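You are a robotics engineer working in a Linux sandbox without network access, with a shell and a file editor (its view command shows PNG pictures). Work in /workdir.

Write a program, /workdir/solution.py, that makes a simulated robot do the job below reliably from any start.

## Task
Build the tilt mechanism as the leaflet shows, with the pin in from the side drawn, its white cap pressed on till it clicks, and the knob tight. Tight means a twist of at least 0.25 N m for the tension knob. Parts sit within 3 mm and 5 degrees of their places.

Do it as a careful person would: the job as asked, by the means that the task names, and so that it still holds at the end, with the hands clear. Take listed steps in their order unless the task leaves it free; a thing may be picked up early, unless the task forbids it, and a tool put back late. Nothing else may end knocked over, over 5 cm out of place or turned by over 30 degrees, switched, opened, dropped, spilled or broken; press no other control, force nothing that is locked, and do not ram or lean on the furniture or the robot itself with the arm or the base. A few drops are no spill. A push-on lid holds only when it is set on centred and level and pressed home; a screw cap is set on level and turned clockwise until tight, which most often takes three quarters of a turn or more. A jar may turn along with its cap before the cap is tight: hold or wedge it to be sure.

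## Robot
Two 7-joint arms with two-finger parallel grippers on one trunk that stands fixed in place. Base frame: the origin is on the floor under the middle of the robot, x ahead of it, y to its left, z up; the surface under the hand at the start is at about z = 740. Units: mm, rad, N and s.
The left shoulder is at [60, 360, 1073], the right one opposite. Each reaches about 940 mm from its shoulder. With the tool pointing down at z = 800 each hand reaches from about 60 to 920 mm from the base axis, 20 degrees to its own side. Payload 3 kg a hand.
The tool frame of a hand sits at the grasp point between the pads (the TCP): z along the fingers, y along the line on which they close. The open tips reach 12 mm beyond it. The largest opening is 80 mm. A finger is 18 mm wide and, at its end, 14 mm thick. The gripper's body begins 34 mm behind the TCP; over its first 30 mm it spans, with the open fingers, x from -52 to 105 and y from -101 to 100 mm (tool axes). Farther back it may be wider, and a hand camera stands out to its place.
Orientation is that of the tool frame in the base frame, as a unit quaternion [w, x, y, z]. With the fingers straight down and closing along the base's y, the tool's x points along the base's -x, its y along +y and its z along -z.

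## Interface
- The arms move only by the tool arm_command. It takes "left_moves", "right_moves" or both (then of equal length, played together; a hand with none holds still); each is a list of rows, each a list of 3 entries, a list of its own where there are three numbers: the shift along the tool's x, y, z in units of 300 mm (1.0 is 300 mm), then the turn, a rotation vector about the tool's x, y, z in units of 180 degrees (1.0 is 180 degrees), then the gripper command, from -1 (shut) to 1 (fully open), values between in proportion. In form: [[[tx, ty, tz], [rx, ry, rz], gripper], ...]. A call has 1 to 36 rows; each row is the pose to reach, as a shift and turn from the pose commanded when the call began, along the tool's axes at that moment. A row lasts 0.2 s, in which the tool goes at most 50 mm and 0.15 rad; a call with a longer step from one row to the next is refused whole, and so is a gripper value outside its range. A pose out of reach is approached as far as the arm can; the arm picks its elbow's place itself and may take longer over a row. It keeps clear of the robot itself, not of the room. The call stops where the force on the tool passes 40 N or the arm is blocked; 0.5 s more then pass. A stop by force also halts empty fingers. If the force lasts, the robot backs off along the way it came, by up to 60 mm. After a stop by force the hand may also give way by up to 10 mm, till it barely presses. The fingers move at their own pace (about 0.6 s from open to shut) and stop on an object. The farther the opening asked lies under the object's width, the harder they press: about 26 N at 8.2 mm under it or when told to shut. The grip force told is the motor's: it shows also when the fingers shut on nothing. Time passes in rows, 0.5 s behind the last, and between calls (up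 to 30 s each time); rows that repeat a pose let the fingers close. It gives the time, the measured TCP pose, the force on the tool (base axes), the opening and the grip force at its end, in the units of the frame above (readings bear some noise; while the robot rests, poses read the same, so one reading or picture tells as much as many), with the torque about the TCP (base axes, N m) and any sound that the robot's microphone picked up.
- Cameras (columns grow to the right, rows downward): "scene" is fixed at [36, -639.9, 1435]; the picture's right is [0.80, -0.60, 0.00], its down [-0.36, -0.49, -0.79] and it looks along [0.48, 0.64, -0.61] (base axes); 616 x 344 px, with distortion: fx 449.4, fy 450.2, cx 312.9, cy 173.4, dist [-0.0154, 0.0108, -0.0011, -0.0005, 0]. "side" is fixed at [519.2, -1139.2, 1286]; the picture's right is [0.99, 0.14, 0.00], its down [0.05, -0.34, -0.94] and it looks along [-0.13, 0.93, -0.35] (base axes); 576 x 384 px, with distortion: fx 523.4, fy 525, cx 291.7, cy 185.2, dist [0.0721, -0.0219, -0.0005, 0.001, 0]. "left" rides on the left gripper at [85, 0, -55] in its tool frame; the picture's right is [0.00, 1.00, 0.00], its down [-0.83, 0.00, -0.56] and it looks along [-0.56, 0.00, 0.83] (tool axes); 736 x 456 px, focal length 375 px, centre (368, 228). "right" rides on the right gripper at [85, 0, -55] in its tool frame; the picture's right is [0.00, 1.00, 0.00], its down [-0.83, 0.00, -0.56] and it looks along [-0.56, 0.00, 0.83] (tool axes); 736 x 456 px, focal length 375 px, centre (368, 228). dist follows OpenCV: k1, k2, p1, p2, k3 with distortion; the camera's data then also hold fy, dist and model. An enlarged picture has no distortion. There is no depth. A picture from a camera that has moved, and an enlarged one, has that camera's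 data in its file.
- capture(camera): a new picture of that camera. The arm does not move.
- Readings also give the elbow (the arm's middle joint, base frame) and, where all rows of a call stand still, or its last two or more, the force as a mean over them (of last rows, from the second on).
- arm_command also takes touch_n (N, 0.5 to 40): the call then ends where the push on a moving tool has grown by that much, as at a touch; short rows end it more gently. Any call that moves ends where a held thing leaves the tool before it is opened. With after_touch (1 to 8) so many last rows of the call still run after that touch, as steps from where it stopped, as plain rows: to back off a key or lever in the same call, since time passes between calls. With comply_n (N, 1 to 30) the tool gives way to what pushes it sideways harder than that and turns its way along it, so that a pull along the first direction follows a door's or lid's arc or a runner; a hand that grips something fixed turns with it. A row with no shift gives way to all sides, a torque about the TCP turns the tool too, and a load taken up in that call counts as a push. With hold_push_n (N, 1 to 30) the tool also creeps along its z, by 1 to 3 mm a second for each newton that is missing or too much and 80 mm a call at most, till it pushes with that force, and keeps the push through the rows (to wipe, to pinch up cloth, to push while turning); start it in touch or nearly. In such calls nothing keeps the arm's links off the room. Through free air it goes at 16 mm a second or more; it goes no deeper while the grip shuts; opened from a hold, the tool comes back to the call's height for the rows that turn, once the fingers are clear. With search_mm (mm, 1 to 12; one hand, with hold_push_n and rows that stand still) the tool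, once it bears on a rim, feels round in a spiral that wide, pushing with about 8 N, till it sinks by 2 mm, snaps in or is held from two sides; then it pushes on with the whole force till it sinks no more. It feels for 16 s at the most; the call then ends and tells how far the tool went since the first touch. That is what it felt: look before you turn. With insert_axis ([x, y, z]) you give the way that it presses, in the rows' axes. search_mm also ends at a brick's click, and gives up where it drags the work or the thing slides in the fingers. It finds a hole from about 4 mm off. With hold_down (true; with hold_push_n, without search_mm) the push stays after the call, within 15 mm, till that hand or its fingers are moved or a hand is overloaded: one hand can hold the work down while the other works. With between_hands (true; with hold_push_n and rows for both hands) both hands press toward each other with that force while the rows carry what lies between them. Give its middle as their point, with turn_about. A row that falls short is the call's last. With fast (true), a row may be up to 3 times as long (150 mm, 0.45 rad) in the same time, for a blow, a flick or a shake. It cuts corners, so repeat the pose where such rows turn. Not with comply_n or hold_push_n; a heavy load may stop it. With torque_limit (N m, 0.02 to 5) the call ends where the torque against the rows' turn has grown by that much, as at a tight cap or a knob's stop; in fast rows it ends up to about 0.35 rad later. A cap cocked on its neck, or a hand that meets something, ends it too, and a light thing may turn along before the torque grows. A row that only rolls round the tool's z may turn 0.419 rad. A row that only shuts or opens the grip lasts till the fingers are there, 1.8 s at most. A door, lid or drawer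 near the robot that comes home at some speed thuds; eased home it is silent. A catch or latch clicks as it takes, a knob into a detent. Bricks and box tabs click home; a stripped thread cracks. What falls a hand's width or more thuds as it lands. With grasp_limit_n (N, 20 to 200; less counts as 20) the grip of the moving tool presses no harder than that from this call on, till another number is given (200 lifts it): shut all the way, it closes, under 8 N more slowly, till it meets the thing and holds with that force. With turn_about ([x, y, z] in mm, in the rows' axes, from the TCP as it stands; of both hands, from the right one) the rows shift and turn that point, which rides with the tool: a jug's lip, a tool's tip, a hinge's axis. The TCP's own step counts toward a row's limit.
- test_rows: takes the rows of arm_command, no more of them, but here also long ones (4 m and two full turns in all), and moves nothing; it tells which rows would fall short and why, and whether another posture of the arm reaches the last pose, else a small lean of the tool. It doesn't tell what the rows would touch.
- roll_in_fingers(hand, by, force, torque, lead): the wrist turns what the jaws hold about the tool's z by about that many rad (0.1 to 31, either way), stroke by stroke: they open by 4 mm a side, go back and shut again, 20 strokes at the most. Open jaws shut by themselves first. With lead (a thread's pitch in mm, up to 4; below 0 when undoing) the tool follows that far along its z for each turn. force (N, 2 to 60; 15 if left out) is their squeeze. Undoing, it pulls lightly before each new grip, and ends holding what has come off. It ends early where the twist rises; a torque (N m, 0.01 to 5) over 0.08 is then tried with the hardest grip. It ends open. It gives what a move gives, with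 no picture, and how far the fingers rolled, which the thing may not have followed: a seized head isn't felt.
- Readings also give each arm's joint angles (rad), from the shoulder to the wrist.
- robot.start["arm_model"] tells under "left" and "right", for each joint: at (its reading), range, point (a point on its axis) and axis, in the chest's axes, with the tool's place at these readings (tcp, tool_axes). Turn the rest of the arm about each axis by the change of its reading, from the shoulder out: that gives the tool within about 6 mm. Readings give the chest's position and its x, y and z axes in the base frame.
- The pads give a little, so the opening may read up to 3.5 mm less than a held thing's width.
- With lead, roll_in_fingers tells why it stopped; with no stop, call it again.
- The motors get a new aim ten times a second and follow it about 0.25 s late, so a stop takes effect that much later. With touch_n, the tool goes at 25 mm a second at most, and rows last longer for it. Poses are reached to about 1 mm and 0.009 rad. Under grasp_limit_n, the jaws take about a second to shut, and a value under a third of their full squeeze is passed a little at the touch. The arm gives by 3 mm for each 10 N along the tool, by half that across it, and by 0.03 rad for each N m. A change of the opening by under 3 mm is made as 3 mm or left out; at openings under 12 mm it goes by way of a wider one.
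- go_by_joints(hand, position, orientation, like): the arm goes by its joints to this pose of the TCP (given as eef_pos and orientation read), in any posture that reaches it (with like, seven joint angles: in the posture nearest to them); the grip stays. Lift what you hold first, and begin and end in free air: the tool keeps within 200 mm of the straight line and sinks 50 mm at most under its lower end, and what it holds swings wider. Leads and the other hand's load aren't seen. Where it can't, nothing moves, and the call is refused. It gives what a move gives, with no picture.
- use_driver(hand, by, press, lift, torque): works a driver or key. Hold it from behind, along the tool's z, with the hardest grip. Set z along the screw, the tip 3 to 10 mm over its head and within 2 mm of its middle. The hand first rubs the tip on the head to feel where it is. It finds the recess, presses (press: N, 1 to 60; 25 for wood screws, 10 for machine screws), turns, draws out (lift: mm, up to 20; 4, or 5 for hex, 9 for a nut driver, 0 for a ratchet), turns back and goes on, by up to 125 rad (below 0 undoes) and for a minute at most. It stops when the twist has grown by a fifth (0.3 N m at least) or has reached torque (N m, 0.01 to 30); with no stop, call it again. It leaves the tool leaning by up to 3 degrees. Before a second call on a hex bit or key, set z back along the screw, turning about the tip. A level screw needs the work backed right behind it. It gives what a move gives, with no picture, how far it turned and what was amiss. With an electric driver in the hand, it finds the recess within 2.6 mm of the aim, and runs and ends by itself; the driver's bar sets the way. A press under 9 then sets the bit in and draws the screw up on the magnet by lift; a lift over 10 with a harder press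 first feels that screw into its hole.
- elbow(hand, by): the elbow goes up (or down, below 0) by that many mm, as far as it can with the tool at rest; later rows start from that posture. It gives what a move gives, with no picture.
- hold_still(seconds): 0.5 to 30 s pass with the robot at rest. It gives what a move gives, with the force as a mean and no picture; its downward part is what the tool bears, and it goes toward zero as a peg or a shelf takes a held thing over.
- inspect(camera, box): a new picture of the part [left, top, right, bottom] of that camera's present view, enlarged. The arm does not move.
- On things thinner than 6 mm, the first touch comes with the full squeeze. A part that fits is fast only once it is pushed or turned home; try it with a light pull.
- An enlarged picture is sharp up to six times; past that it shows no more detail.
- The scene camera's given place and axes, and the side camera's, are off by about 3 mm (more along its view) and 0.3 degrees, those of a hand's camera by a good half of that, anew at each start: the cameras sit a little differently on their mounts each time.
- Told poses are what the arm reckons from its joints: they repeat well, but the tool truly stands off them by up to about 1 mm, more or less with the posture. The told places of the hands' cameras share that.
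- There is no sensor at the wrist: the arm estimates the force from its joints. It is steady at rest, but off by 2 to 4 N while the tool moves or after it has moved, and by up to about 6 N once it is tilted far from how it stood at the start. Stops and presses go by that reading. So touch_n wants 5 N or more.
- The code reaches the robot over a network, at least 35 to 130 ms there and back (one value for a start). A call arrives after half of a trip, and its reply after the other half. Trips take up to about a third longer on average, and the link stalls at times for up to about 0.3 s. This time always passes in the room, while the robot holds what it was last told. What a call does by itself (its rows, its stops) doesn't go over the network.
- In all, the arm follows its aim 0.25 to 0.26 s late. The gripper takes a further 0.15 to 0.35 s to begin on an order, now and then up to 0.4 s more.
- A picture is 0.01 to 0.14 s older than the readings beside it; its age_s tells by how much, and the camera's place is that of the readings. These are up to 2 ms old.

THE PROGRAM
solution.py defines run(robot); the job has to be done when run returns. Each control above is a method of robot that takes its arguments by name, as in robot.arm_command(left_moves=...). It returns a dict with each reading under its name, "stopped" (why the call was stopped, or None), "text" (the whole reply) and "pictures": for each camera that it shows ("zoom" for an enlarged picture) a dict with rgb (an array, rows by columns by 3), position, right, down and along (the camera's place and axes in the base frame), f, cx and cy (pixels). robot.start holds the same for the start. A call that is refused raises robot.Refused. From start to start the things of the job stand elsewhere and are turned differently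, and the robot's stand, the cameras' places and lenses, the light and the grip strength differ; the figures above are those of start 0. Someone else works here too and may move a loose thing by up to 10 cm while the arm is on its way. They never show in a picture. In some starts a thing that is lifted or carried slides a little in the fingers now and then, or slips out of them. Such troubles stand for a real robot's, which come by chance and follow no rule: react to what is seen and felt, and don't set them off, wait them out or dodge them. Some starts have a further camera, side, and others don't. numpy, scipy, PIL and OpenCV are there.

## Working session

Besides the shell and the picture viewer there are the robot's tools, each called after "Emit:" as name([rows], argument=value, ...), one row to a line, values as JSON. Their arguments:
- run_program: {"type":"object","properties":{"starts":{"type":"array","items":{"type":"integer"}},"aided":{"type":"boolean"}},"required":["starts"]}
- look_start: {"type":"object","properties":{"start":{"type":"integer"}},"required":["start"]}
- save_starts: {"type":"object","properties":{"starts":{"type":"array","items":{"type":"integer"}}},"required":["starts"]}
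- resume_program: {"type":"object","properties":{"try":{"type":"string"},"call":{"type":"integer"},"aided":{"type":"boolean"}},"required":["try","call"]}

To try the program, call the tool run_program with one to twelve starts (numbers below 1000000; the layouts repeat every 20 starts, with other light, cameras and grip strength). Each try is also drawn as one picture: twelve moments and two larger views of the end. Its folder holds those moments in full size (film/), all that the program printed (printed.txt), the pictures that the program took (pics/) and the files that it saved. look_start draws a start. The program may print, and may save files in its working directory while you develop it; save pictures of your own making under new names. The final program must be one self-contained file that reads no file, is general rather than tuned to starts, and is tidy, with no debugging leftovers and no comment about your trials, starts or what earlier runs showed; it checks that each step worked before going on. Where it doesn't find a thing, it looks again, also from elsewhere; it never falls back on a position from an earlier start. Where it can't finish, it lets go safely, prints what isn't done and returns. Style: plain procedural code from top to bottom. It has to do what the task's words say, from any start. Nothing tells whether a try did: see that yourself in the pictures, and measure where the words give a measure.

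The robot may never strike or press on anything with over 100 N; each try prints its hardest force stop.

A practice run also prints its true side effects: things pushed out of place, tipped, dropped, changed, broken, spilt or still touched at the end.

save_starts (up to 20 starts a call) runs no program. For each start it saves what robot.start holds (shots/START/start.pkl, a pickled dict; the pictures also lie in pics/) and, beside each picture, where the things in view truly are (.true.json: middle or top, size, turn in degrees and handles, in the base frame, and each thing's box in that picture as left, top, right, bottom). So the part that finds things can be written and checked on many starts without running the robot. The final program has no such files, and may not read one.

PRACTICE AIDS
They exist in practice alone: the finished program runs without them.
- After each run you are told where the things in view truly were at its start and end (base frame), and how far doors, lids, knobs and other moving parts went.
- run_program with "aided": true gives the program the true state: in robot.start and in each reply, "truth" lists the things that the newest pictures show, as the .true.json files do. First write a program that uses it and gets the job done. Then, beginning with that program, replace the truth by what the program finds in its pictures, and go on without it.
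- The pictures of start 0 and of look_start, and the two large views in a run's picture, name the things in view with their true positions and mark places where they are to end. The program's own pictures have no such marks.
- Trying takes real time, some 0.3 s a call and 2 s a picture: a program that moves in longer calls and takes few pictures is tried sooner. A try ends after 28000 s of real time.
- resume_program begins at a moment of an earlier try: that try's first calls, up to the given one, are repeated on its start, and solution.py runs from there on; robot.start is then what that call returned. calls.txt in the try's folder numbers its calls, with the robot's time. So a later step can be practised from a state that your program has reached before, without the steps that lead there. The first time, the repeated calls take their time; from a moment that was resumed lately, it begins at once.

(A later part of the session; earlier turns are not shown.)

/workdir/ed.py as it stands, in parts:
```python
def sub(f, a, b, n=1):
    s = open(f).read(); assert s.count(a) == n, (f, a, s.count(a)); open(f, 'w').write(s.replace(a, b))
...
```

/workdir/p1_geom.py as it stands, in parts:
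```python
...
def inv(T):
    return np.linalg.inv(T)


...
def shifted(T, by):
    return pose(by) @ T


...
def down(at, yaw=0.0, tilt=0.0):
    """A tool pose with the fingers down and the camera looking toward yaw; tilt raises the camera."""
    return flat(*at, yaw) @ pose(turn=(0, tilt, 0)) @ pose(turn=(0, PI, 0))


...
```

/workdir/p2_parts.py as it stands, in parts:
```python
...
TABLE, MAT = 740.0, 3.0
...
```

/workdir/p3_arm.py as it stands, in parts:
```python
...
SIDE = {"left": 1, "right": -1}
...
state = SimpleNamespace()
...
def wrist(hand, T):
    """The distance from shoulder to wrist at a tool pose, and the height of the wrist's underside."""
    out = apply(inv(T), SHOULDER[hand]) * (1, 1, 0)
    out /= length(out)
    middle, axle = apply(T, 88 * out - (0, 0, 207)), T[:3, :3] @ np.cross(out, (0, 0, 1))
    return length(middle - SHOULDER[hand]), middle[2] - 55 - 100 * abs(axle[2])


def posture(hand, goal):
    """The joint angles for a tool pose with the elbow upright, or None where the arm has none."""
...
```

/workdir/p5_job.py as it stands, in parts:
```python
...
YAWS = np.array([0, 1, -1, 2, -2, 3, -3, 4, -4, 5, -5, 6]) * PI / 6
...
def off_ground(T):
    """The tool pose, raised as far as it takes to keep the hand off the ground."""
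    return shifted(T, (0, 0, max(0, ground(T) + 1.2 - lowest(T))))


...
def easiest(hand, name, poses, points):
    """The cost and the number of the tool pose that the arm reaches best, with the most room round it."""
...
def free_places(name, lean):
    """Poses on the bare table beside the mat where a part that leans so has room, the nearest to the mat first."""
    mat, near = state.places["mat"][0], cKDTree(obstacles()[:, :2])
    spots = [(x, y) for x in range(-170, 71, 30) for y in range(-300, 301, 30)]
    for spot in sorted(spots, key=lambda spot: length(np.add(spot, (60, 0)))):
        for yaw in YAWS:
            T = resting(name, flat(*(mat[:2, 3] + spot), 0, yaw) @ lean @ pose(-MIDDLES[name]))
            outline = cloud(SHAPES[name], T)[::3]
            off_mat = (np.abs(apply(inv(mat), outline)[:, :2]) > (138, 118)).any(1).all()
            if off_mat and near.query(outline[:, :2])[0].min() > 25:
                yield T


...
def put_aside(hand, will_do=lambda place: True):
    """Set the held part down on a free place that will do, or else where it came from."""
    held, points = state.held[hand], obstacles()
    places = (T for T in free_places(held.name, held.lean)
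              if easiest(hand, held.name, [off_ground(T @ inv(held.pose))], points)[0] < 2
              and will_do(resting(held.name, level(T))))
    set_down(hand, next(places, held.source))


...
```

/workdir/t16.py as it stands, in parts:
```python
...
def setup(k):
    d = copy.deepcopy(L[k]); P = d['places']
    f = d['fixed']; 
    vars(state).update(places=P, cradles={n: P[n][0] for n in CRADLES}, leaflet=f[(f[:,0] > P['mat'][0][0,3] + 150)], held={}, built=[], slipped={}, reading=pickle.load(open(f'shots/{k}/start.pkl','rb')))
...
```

```bash
cd /workdir && cat debug.py plan.py t16.py mkresume.sh lg.sh ed.py exp_drop.py; cat resume.py
```

```text
# ================= development only
_fit, _call, _see, _attempt, _plan, _count = fit, call, see, attempt, plan_pick, [0, 0]
np.set_printoptions(precision=2, suppress=True, linewidth=200)
_log = open("log.txt", "w", buffering=1)
_last = {}


def log(*a):
    print(*a, file=_log)


def fit(views, shape, guess, slack, others=(), reach=4.0):
    T, share, n = _fit(views, shape, guess, slack, others, reach)
    _last.setdefault("fits", []).append((round(float(share), 2), n))
    _last.update(view=views[0], others=others)
    return T, share, n


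def see(hand, name, guess, *a, **k):
    _last["fits"] = []
    T, share = _see(hand, name, guess, *a, **k)
    _count[0] += 1
    rel = six(inv(plate()) @ T) * (1, 1, 1, 57.3, 57.3, 57.3) if state.places["plate"] and name != "plate" and length((T - plate())[:2, 3]) < 130 else ""
    log(f"   see {_count[0]:03d} {hand[0]} {name} {share:.2f}", " ".join("%.2f/%d" % f for f in sorted(_last["fits"])[::-1][:3]) if len(_last["fits"]) > 1 else "", "up %s" % T[2, :3] if T[2, 2] < 0.99 else "", "at", T[:3, 3], "yaw %.1f" % np.degrees(yaw_of(T)),
        "moved", six(inv(guess) @ T) * (1, 1, 1, 57.3, 57.3, 57.3), rel)
    view = _last["view"]
    im = (255 * (view["soft"] / 255) ** 0.7).astype(np.uint8).copy()
    for u, v in project(view, apply(T, visible_edges(view, shape_of(hand, name), T, _last["others"])[:, :3])):
        cv2.circle(im, (int(u * 8), int(v * 8)), 8, (255, 0, 255), -1, cv2.LINE_AA, 3)
    im = im[::-1, ::-1, ::-1].copy()
    cv2.putText(im, f"{_count[0]:03d} {name} {share:.2f}", (5, 20), 0, 0.7, (0, 255, 255), 2)
    cv2.imwrite(f"fit_{_count[0]:03d}.jpg", im)
    return T, share


def call(control, **arguments):
    _count[1] += 1
    r = _call(control, **arguments)
    if control not in ("capture", "inspect", "test_rows"):
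        extra = [l for l in r["text"].split("\n") if not l.startswith(("left_", "right_", "chest", "time_s", "truth", "left joints", "right joints"))]
        for h in [h for h in SIDE if h + "_moves" in arguments or arguments.get("hand") == h or control == "hold_still" and h == getattr(state, "turning_hand", "")]:
            T = tool(h)
            log(f"      [{_count[1]} t={r['time_s']:.0f}] {h[0]} {len(arguments[h + '_moves']) if h + '_moves' in arguments else control}", T[:3, 3].round(1), "yaw %.0f" % np.degrees(np.arctan2(-T[0, 1], T[1, 1])), "F", np.array(r[h + "_force"]),
                "Mz", r[h + "_torque"][2], "o", r[h + "_opening"], "g", r[h + "_finger_force"], "q", np.array(r[h + "_joint angles"])[[0, 1, 2, 6]], "Ey", round(r[h + "_elbow"][1]),
                {k: v for k, v in arguments.items() if not k.endswith("moves") and k not in ("position", "orientation", "like", "seconds", "hand")} or "", " | ".join(extra)[:300])
    return r


def plan_pick(name, *a):
    p = _plan(name, *a)
    G = p.place @ p.grip
    log("  plan", name, p.hand, "ready" if p.ready else "RELAY", "cost %.2f" % p.cost, p.place[:3, 3], "up", p.place[2, :3], "gap %.1f" % clearance(G, hand_boxes(PARTS[name].width, PARTS[name].width + JAW_ROOM), obstacles(but=p.place)), "tilt %.2f" % np.arcsin(G[2, 0]), "last", p.last_tilt)
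    return p


def attempt(what, step, *arguments):
    import pickle
    log("=====", what, "after call", _count[1])
    pickle.dump({k: v for k, v in vars(state).items() if k != "robot"}, open(f"state_{_count[1]}.pkl", "wb"))

    def logged(*a):
        try:
            step(*a)
        except Setback as why:
            log("!!!!! SETBACK", why)
            raise
    return _attempt(what, logged, *arguments)
"""offline planner harness"""
import pickle, copy, numpy as np
exec(compile(''.join(open(f).read() for f in ['p1_geom.py','p2_parts.py','p3_arm.py','p4_find.py','p5_job.py']), 'lib', 'exec'))
np.set_printoptions(precision=1, suppress=True, linewidth=200)
L = pickle.load(open('layouts.pkl','rb'))
def setup(k):
    vars(state).update(copy.deepcopy(L[k]), held={}, built=[], reading=pickle.load(open(f'shots/{k}/start.pkl','rb')))
exec(open("plan.py").read())
import time
np.set_printoptions(precision=2)
def setup(k):
    d = copy.deepcopy(L[k]); P = d['places']
    f = d['fixed']; 
    vars(state).update(places=P, cradles={n: P[n][0] for n in CRADLES}, leaflet=f[(f[:,0] > P['mat'][0][0,3] + 150)], held={}, built=[], slipped={}, reading=pickle.load(open(f'shots/{k}/start.pkl','rb')))
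if __name__ == '__main__':
  rng = np.random.default_rng(0)
  for k in range(20):
    out = []
    for name, pitch in (('spring', PI/2), ('cover', PI/2), ('cup', PI), ('cap', PI/2), ('cap', 0), ('pin', .07), ('knob', .7)):
        setup(k); W = work_place(); state.places['plate'] = [W]; state.places['stop'] = []; state.places['housing'] = []
        state.built = [('stop', s) for s in SEATS['stops']] + [('housing', SEATS['housing'])]
        P = state.places[name][0]; state.places[name] = []
        near = cKDTree(obstacles()[:, :2])
        while True:
            at = P[:2,3] + rng.normal(size=2) * 50
            T = settled(name, resting(name, flat(*at, 0, rng.uniform(0, 2*PI)) @ pose(turn=(0, pitch, 0)) @ pose(-MIDDLES[name])))
            if near.query(cloud(SHAPES[name], T)[:, :2])[0].min() > 5: break
        state.places[name] = [T]; target = W @ SEATS[name]; hands = {'pin': ['left'], 'cap': ['right']}.get(name, SIDE); grips = PARTS[name].grips
        t0 = time.time()
        try: p = plan_pick(name, target, grips, hands)
        except Setback as e: out.append(f'{name} NONE'); continue
        G = p.place @ p.grip; s = f"{name} {p.hand[0]} c{p.cost:.1f}"
        if not p.ready:
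            taken = inv(G) @ T; state.places[name] = []
            lean = np.eye(4) if p.last_tilt is None else pose(turn=six(down((0, 0, 0), 0, p.last_tilt) @ taken)[3:])
            pts = obstacles()
            Q = next((Q for Q in free_places(name, lean) if easiest(p.hand, name, [off_ground(Q @ inv(taken))], pts)[0] < 2 and plan_grasp(name, [resting(name, level(Q))], target, grips, hands)), None)
            s += ' %.2f>%s' % (np.arcsin(G[2,0]), p.last_tilt and round(p.last_tilt,2)) + (' NOSPOT' if Q is None else ' drop%.0f' % (off_ground(Q @ inv(taken)) - Q @ inv(taken))[2,3])
        if time.time() - t0 > 5: s += ' %.0fs' % (time.time() - t0)
        out.append(s)
    print(k, ' | '.join(out))
#!/bin/bash
# usage: mkresume.sh RUNDIR CALL FIRST_STEP [LAST_STEP]  -> builds a solution.py for resume_program
cd /workdir
cat > resume.py <<F


def begin(robot):
    import pickle
    vars(state).update(pickle.load(open("/workdir/runs/$1/state_$2.pkl", "rb")), robot=robot)
    state.reading = {**state.reading, **robot.start}
    _count[1] = $2
    STEPS[:] = STEPS[$3:${4:-None}]
F
./build.sh debug.py resume.py
#!/bin/bash
# lg.sh RUN [from-pattern] [n] : short log
f=$(ls -d /workdir/runs/$1*)/log.txt
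awk -v p="${2:-=====}" 'index($0,p){s=1} s' $f | sed -e 's/  */ /g; s/\[ /[/g; s/np.float64//; s/{.grasp_limit_n.: \([0-9]*\)}/G\1/; s/{.touch_n.: \([0-9]*\)}/T\1/; s/the force on the tool changed by as much as was asked.*/TOUCH/; s/ q \[[^]]*\] Ey [-0-9]*//; s/ Mz [-0-9.]*//' | cut -c1-${W:-170} | head -${3:-100}
def sub(f, a, b, n=1):
    s = open(f).read(); assert s.count(a) == n, (f, a, s.count(a)); open(f, 'w').write(s.replace(a, b))
def redef(f, name, text):
    """replace a top-level def by text (empty: delete)"""
    import re
    s = open(f).read(); m = re.search(rf'^def {name}\(.*?(?=\n\n\n|\Z)', s, re.S | re.M); assert m, name
    end = m.end() + (3 if not text and s[m.end():m.end()+3] == '\n\n\n' else 0)
    out = s[:m.start()] + text.strip('\n') + s[end:]
    open(f, 'w').write(out if out.endswith('\n') else out + '\n')


def run(robot):
    import pickle
    begin(robot)
    survey(3)
    mode = int(round(robot.start["left_eef_pos"][0])) % 3
    mode = {0: 0}.get(-1, MODES[str(np.round(state.places["pin"][0][:2, 3] / 50).astype(int))])
    rec = []
    for name in ("cap", "spring", "knob", "cover", "cup", "stop", "pin"):
        try:
            grips = PARTS[name].grips[:1] if name in CRADLES else [PARTS[name].grips[0] @ pose(turn=(0, -0.4, 0))]
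            spot = next(T for T in free_places(name, [0]) if T[0, 3] > state.places["mat"][0][0, 3] - 140)
            hand = pick_up(name, None, grips)
            start = tool(hand)
            yaw = np.arctan2(-start[0, 1], start[1, 1])
            if mode == 0:
                # let go in mid carry, low
                travel(hand, start)
                poses = way(hand, tool(hand), shifted(tool(hand), (state.places["mat"][0] - tool(hand))[:3, 3] * (0.3, 0.3, 0)), 20)
                rows = [row(hand, inv(tool(hand)) @ T) for T in poses]
                for r in rows:
                    r[2] = (PARTS[name].width + 10) / 40 - 1
                del state.held[hand]
                state.jaws[hand] = PARTS[name].width + 10
                call("arm_command", **{hand + "_moves": rows})
            else:
                travel(hand, at_height(start, 900))
                tilt = (1.15, 1.9)[mode - 1] + (0.3 if name == "cap" else 0)
                goal = down((*start[:2, 3], 900), -SIDE[hand] * PI / 2 + PI * (mode == 2 or 1) * 0 + PI, 0)
                goal = down((*(start[:2, 3] + (0, -SIDE[hand] * 50 * (name in CRADLES)) + (50 * (name in CRADLES), 0)), 900), PI if 0 else yaw, min(tilt, 1.5) if name != "pin" else -0.33)
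                move({hand: goal})
                move({hand: at_height(tool(hand), tool(hand)[2, 3] + TABLE + (45 if mode == 2 else 25) - lowest(tool(hand)))}, 20, touch_n=15)
                del state.held[hand]
                set_jaws(hand, 80)
                go(hand, at_height(tool(hand), 930), 10)
                go(hand, down(tool(hand)[:3, 3], yaw), 10)
            rise(hand, 950)
        except Setback as why:
            print(name, why)
    seen = {}
    for x, y, tilt in VIEWPOINTS[:2]:
        for hand in SIDE:
            rise(hand, 1060)
        move({hand: down((x, SIDE[hand] * y, 1060), 0, tilt) for hand in SIDE})
        for hand in SIDE:
            view = look(hand)
            truth = state.reading["truth"]
            r = dict(view=view, hand=hand, truth=truth, zooms=[], grey=state.grey[hand])
            for t in truth:
                if t["name"] not in ("leaflet", "masking tape", "folding rule", "seat plate", "rocker housing") and (t["centre"][1] > state.places["mat"][0][1, 3]) == (hand == "left"):
                    z = look(hand, np.array(t["centre"]) + 50 * np.r_[np.eye(3), -np.eye(3)])
                    r["zooms"].append((t, z))
            for v in [view] + [z for _, z in r["zooms"]]:
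                v["rgb"] = v["rgb"].astype(np.uint8); del v["soft"]
            rec.append(r)
    pickle.dump(dict(rec=rec, places=state.places), open("drops.pkl", "wb"))


MODES = {'[11  9]': 0, '[12  8]': 1, '[12  7]': 2}


def begin(robot):
    import pickle
    vars(state).update(pickle.load(open("/workdir/runs/023_start62/state_102.pkl", "rb")), robot=robot)
    state.reading = {**state.reading, **robot.start}
    _count[1] = 102
    STEPS[:] = STEPS[4:None]
```

```bash
cd /workdir && cat > t17.py <<'E'
exec(open("t16.py").read().split("if __name__")[0])
# for a tilt, map where the arm can release
for k in (0, 7):
  setup(k); mat = state.places['mat'][0]; print('mat', mat[:2,3])
  for tilt in (0.9, 1.05, 1.2):
    print('tilt', tilt)
    for x in range(-170, 71, 60):
        line = []
        for y in (-270, -150, 0, 150, 270):
            best = []
            for hand in SIDE:
                n = []
                for yaw in YAWS:
                    T = off_ground(down((mat[0,3]+x, mat[1,3]+y, TABLE+15), yaw, tilt))
                    st, un = wrist(hand, T)
                    ok = st < 705 and un > TABLE+50 and posture(hand, T) is not None and posture(hand, shifted(T,(0,0,110))) is not None
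                    if ok: n.append(int(round(np.degrees(yaw))))
                best.append(hand[0] + str(n).replace(' ',''))
            line.append(' '.join(best))
        print(x, ' | '.join(line))
E
python t17.py
```

```text
mat [489.  40.]
tilt 0.9
-170 l[0,-120] r[0,30,-30,60,-60,90,-90,120] | l[0,-30,-60,-90,-120] r[0,30,-30,60,-60,90,120,150] | l[0,30,-30,-60,-90,-120,-150] r[0,30,-30,60,90,120] | l[0,30,-30,60,-60,90,-90,-120,-150] r[0,30,120] | l[0,30,-30,60,-60,90,-90] r[]
-110 l[0] r[0,30,-30,60,-60,90,-90,120] | l[0,-30,-60,-90,-120] r[0,30,-30,60,-60,90,120] | l[0,30,-30,-60,-90,-120] r[0,30,-30,60,90,120] | l[0,30,-30,60,-60,-90,-120] r[0,120] | l[0,30,-30,60,-60,90,-90,-120] r[]
-50 l[] r[0,30,-30,60,-60,90,120] | l[0,30,-90,-120] r[0,30,-30,60,-60,90,120] | l[0,30,-30,-60,-90,-120] r[0,30,-30,60,90,120] | l[0,30,-30,60,-60,-90,-120] r[120] | l[0,30,-30,60,-60,90,-90] r[]
10 l[] r[0,30,-30,60,-60,90] | l[30,-120] r[0,30,-30,60,90] | l[0,30,-30,-60,-90,-120] r[0,-30,60,90,120] | l[0,30,-30,60,-60,-90] r[] | l[0,30,-30,60,-60,-90] r[]
70 l[] r[0,30,-30,60,-60,90] | l[30,-120] r[0,30,-30,60,90] | l[0,30,-60,-90] r[-30,90,120] | l[0,30,-30,60,-60,-90] r[] | l[0,30,-30,60,-60,-90] r[]
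tilt 1.05
-170 l[] r[0,30,-30,60,-60,90,-90,120] | l[0,-30,-60,-90,-120] r[0,30,-30,60,90,120] | l[0,-30,-60,-90,-120] r[0,30,60,90,120] | l[0,30,-30,60,-60,-90,-120] r[120] | l[0,30,-30,60,-60,90,-90,-120] r[]
-110 l[] r[0,30,-30,60,-60,90] | l[0,-30,-90] r[0,30,-30,60,90] | l[0,30,-30,-60,-90,-120] r[0,30,60,90,120] | l[0,30,-30,-60,-90] r[0,120] | l[0,30,-30,60,-60,-90] r[]
-50 l[] r[0,30,-30,60,-60,90] | l[0] r[0,30,-30,60,90] | l[0,30,-30,-60,-90] r[0,30,60,90] | l[0,30,-30,-60,-90] r[] | l[0,30,-30,60,-60,-90] r[]
10 l[] r[0,30,-30,60] | l[] r[0,30,-30,60,90] | l[0,30,-30,-60,-90] r[0,90] | l[0,30,-30,-60,-90] r[] | l[0,30,-30,60,-60] r[]
70 l[] r[0,30,-30,60] | l[] r[0,-30,60,90] | l[30,-90] r[] | l[0,30,-30,-60] r[] | l[0,30,-30,60,-60] r[]
tilt 1.2
-170 l[] r[0,30,-30,60,90] | l[-30,-90] r[0,30,60,90] | l[0,-30,-60,-90] r[30,60,90] | l[0,30,-30,-60,-90] r[] | l[0,30,-30,60,-60,-90] r[]
-110 l[] r[0,30,-30,60] | l[] r[0,30,60,90] | l[0,-30,-60,-90] r[30,60,90] | l[0,30,-30,-60] r[] | l[0,30,-30,-60] r[]
-50 l[] r[0,30,-30,60] | l[] r[0,30,60] | l[0,-30,-60,-90] r[0,90] | l[0,30,-30,-60] r[] | l[0,30,-30,-60] r[]
10 l[] r[0,30,-30,60] | l[] r[0,30,60] | l[0,-60] r[] | l[0,-30,-60] r[] | l[0,30,-30] r[]
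70 l[] r[0,30,-30,60] | l[] r[60] | l[] r[] | l[0,-30,-60] r[] | l[0,30,-30] r[]
mat [687. 139.]
tilt 0.9
-170 l[30,-120] r[0,30,-30,60,-60,90] | l[0,30,-30,-60,-90,-120] r[0,30,-30,60,90,120] | l[0,30,-30,60,-60,-90] r[-30,120] | l[0,30,-30,60,-60,-90] r[] | l[0,30,-30,60,-60,90] r[]
-110 l[-120] r[0,30,-30,60,-60,90] | l[30,-90] r[-30,90] | l[0,30,-30,60,-60,-90] r[] | l[0,30,-30,60,-60,-90] r[] | l[0,30,-30,60,-60,90] r[]
-50 l[] r[-30,60,90] | l[] r[] | l[30,60,-60,-90] r[] | l[0,30,-30,60,-60,-90] r[] | l[0,30,-30,60,-60] r[]
10 l[] r[90] | l[] r[] | l[60,-90] r[] | l[60,-60] r[] | l[60,-60] r[]
70 l[] r[] | l[] r[] | l[] r[] | l[] r[] | l[] r[]
tilt 1.05
-170 l[] r[0,30,-30,60,90] | l[0,-90] r[0,90] | l[0,30,-30,-60,-90] r[] | l[0,30,-30,60,-60] r[] | l[0,30,-30,60,-60] r[]
-110 l[] r[0,-30,60] | l[] r[90] | l[0,30,-60,-90] r[] | l[0,30,-30,-60] r[] | l[0,30,-30,60,-60] r[]
-50 l[] r[-30] | l[] r[] | l[30] r[] | l[30,-60] r[] | l[-30,60] r[]
10 l[] r[] | l[] r[] | l[] r[] | l[] r[] | l[] r[]
70 l[] r[] | l[] r[] | l[] r[] | l[] r[] | l[] r[]
tilt 1.2
-170 l[] r[0,30,60] | l[] r[] | l[0,-30,-60] r[] | l[0,30,-30] r[] | l[0,30,-30] r[]
-110 l[] r[60] | l[] r[] | l[-60] r[] | l[0,30,-30] r[] | l[0,30,-30] r[]
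-50 l[] r[] | l[] r[] | l[] r[] | l[] r[] | l[] r[]
10 l[] r[] | l[] r[] | l[] r[] | l[] r[] | l[] r[]
70 l[] r[] | l[] r[] | l[] r[] | l[] r[] | l[] r[]
```

```bash
cd /workdir && sed -e 's/^        if time.time() - t0 > 5.*/            if Q is None:\n                cs = [(easiest(p.hand, name, [off_ground(Q @ inv(taken))], pts)[0], Q) for Q in free_places(name, lean)]; ok = [c for c, Q in cs if c < np.inf]; s += " n%d fin%d min%.1f will%d" % (len(cs), len(ok), min(ok, default=99), sum(bool(plan_grasp(name, [resting(name, level(Q))], target, grips, hands)) for c, Q in sorted(cs, key=lambda c: c[0])[:5]))/' -e 's/range(20)/range(0, 8)/' t16.py > t16b.py && time python t16b.py
```

```text
0 spring r c1.9 -0.20>1.2 drop15 | cover r c1.3 -0.55>1.02 drop9 | cup r c7.4 -0.20>1.2 drop12 | cap l c1.7 -0.55>1.02 drop14 | cap r c4.0 | pin l c12.8 | knob r c0.4 -0.55>0.15 drop0
1 spring l c1.1 -0.55>1.02 drop5 | cover r c1.1 0.90>-0.55 drop0 | cup r c7.3 -0.40>1.2 NOSPOT n878 fin50 min2.5 will5 | cap r c1.1 -0.55>1.02 drop14 | cap r c13.7 | pin l c2.9 | knob r c10.7 0.30>-0.4 drop2
2 spring r c4.1 -0.55>1.02 drop5 | cover r c4.2 -0.00>1.2 NOSPOT n538 fin3 min10.9 will5 | cup r c6.6 -0.55>1.2 NOSPOT n722 fin11 min10.9 will5 | cap r c1.0 -0.55>1.02 NOSPOT n737 fin26 min9.9 will0 | cap r c13.2 | pin l c2.8 | knob NONE
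3 spring r c10.8 -0.55>1.02 drop5 | cover r c1.4 -0.55>1.02 drop9 | cup r c6.9 -0.55>1.2 NOSPOT n799 fin25 min2.3 will5 | cap r c1.4 -0.40>1.17 NOSPOT n817 fin42 min1.5 will3 | cap r c2.7 | pin l c5.2 | knob r c0.6 0.30>-0.4 drop2
4 spring r c1.8 0.90>-0.55 drop0 | cover r c4.3 0.30>1.2 NOSPOT n621 fin20 min10.7 will5 | cup r c7.0 -0.55>1.2 NOSPOT n836 fin22 min10.8 will5 | cap r c1.5 -0.40>1.17 NOSPOT n846 fin30 min10.7 will4 | cap r c13.9 | pin l c2.9 | knob r c0.7 0.30>-0.4 drop2
5 spring r c10.3 0.90>-0.55 drop0 | cover r c3.4 -0.40>1.17 drop18 | cup r c6.8 -0.55>1.2 drop15 | cap r c1.2 -0.55>1.02 drop14 | cap r c2.8 | pin l c3.4 | knob r c0.8 0.30>-0.4 drop2
6 spring l c2.2 -0.40>1.17 drop14 | cover r c3.0 -0.20>1.2 drop16 | cup r c6.8 -0.55>1.2 drop15 | cap r c1.8 -0.40>1.17 drop23 | cap r c10.2 -0.00>0.0 drop0 | pin l c3.7 | knob r c0.4 0.60>-0.1 drop0
7 spring r c1.8 -0.40>1.17 NOSPOT n780 fin18 min10.5 will5 | cover r c4.3 -0.00>1.2 NOSPOT n608 fin3 min10.8 will5 | cup r c7.1 -0.55>1.2 NOSPOT n638 fin6 min10.9 will5 | cap r c2.9 -0.55>1.02 NOSPOT n712 fin20 min3.8 will2 | cap r c14.1 | pin l c5.7 | knob r c0.9 0.30>-0.4 drop2
real	0m41.600s
user	0m41.220s
sys	0m0.117s
```

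View /workdir/start0/pics/000_side.png

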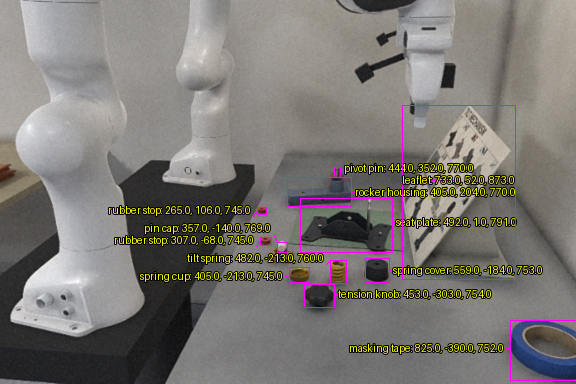

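View /workdir/start0/pics/000_scene.png

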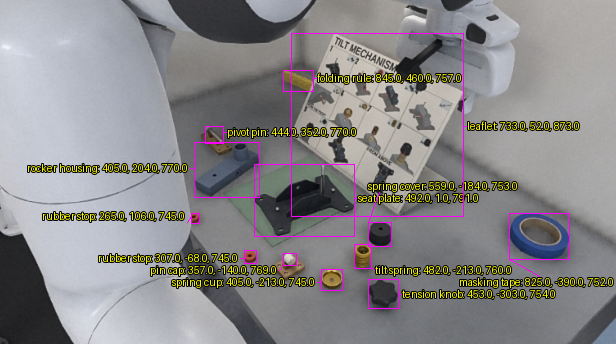

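```bash
cd /workdir && python - <<'E'
from ed import *
sub('p5_job.py', "for y in range(-300, 301, 30)]", "for y in range(-420, 421, 30)]")
sub('p5_job.py', """    places = (T for T in free_places(held.name, held.lean)
              if easiest(hand, held.name, [off_ground(T @ inv(held.pose))], points)[0] < 2
""", """    places = (T for most in (2, 5) for T in free_places(held.name, held.lean)
              if easiest(hand, held.name, [off_ground(T @ inv(held.pose))], points)[0] < most
""")
sub('t16.py', "next((Q for Q in free_places(name, lean) if easiest(p.hand, name, [off_ground(Q @ inv(taken))], pts)[0] < 2", "next((Q for most in (2,5) for Q in free_places(name, lean) if easiest(p.hand, name, [off_ground(Q @ inv(taken))], pts)[0] < most")
E
time python t16.py
```

```text
0 spring r c1.9 -0.20>1.2 drop15 | cover r c1.3 -0.55>1.02 drop9 | cup r c7.4 -0.20>1.2 drop12 | cap l c1.7 -0.55>1.02 drop14 | cap r c4.0 | pin l c12.8 | knob r c0.4 -0.55>0.15 drop0
1 spring l c1.1 -0.55>1.02 drop5 | cover r c1.1 0.90>-0.55 drop0 | cup r c7.3 -0.40>1.2 drop14 | cap r c1.1 -0.55>1.02 drop14 | cap r c13.7 | pin l c2.9 | knob r c10.7 0.30>-0.4 drop2
2 spring r c4.1 -0.55>1.02 drop5 | cover r c4.2 -0.00>1.2 drop12 | cup r c6.6 -0.55>1.2 drop15 | cap r c1.0 -0.55>1.02 drop14 | cap r c13.2 | pin l c2.8 | knob NONE
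3 spring r c10.8 -0.55>1.02 drop5 | cover r c1.4 -0.55>1.02 drop9 | cup r c6.9 -0.55>1.2 drop15 | cap r c1.4 -0.40>1.17 drop23 | cap r c2.7 | pin l c5.2 | knob r c0.6 0.30>-0.4 drop2
4 spring r c1.8 0.90>-0.55 drop0 | cover r c4.3 0.30>1.2 drop8 | cup r c7.0 -0.55>1.2 drop15 | cap r c1.5 -0.40>1.17 drop23 | cap r c13.9 | pin l c2.9 | knob r c0.7 0.30>-0.4 drop2
5 spring r c10.3 0.90>-0.55 drop0 | cover r c3.4 -0.40>1.17 drop18 | cup r c6.8 -0.55>1.2 drop15 | cap r c1.2 -0.55>1.02 drop14 | cap r c2.8 | pin l c3.4 | knob r c0.8 0.30>-0.4 drop2
6 spring l c2.2 -0.40>1.17 drop14 | cover r c3.0 -0.20>1.2 drop16 | cup r c6.8 -0.55>1.2 drop15 | cap r c1.8 -0.40>1.17 drop23 | cap r c10.2 -0.00>0.0 drop0 | pin l c3.7 | knob r c0.4 0.60>-0.1 drop0
7 spring r c1.8 -0.40>1.17 drop14 | cover r c4.3 -0.00>1.2 drop12 | cup r c7.1 -0.55>1.2 drop15 | cap r c2.9 -0.55>1.02 drop14 | cap r c14.1 | pin l c5.7 | knob r c0.9 0.30>-0.4 drop2
8 spring r c1.3 -0.55>1.02 drop5 | cover NONE | cup r c6.7 0.90>-0.55 drop0 | cap l c1.3 -0.55>1.02 drop14 | cap r c0.5 -0.00>0.0 drop0 | pin l c0.5 -0.00>0.07 drop1 | knob r c2.2 0.60>-0.1 drop0
9 spring r c1.3 -0.55>1.02 drop5 | cover r c10.5 -0.55>1.02 drop9 | cup r c6.9 0.90>-0.55 drop0 | cap r c1.3 -0.55>1.02 drop14 | cap r c13.3 | pin l c6.2 | knob r c0.5 -0.40>0.3 drop1
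10 spring r c1.1 0.90>-0.55 drop0 | cover r c2.6 0.60>-0.55 drop0 | cup r c7.2 -0.55>1.2 drop15 | cap r c1.2 -0.55>1.02 drop14 | cap r c13.4 | pin l c0.9 -0.20>-0.13 drop0 | knob l c1.1 0.30>1.0 drop7
11 spring r c0.8 -0.55>1.02 drop5 | cover r c2.7 -0.20>1.2 drop16 | cup r c6.7 -0.55>1.2 drop15 | cap r c1.9 -0.55>1.02 drop14 | cap r c12.6 | pin l c3.8 | knob r c0.8 -0.00>0.7 drop2
12 spring l c1.3 0.90>-0.55 drop0 | cover r c1.4 -0.55>1.02 drop9 | cup r c6.8 -0.55>1.2 drop15 | cap r c1.3 -0.55>1.02 drop14 | cap r c13.0 | pin l c2.7 | knob r c1.0 0.00>-0.55 drop0
13 spring r c0.8 -0.55>1.02 drop5 | cover r c1.1 0.90>-0.55 drop0 | cup r c6.8 -0.55>1.2 drop15 | cap r c1.3 -0.55>1.02 drop14 | cap r c0.4 -0.00>0.0 drop0 | pin l c3.1 | knob r c0.5 -0.55>0.15 drop0
14 spring r c2.0 -0.20>1.2 drop14 | cover r c2.3 0.60>-0.55 drop0 | cup r c7.0 -0.40>1.2 drop14 | cap r c1.0 -0.55>1.02 drop14 | cap r c3.7 | pin l c2.7 | knob r c0.8 0.60>-0.1 drop0
15 spring r c1.9 -0.20>1.2 drop14 | cover r c0.9 -0.55>1.02 drop9 | cup r c6.7 -0.55>1.2 drop15 | cap l c1.1 -0.55>1.02 drop14 | cap r c3.6 | pin r c10.8 -0.26>None drop2 | knob r c0.6 -0.00>0.7 drop2
16 spring r c1.1 0.90>-0.55 drop0 | cover r c4.4 -0.00>-0.55 drop0 | cup r c6.6 -0.55>1.2 drop15 | cap r c1.0 -0.55>1.02 drop14 | cap l c0.8 -0.33>None drop0 | pin l c3.0 | knob r c3.5 0.30>1.0 drop7
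17 spring r c1.4 -0.55>1.02 drop5 | cover r c0.8 -0.55>1.02 drop9 | cup r c6.9 -0.55>1.2 drop15 | cap r c1.2 -0.55>1.02 drop14 | cap r c3.7 | pin l c13.0 | knob l c1.6 -0.55>0.15 drop0
18 spring r c0.8 -0.55>1.02 drop5 | cover r c1.8 -0.40>1.17 drop18 | cup r c6.8 -0.55>1.2 drop15 | cap r c1.4 -0.55>1.02 drop14 | cap r c4.7 | pin l c2.6 | knob r c0.8 -0.40>0.3 drop1
19 spring r c3.9 -0.20>1.2 drop14 | cover r c1.2 -0.55>1.02 drop9 | cup r c6.8 -0.55>1.2 drop15 | cap r c1.1 -0.55>1.02 drop14 | cap r c5.0 | pin l c3.2 | knob l c1.7 0.30>1.0 drop7
real	1m9.288s
user	1m8.430s
sys	0m0.175s
```

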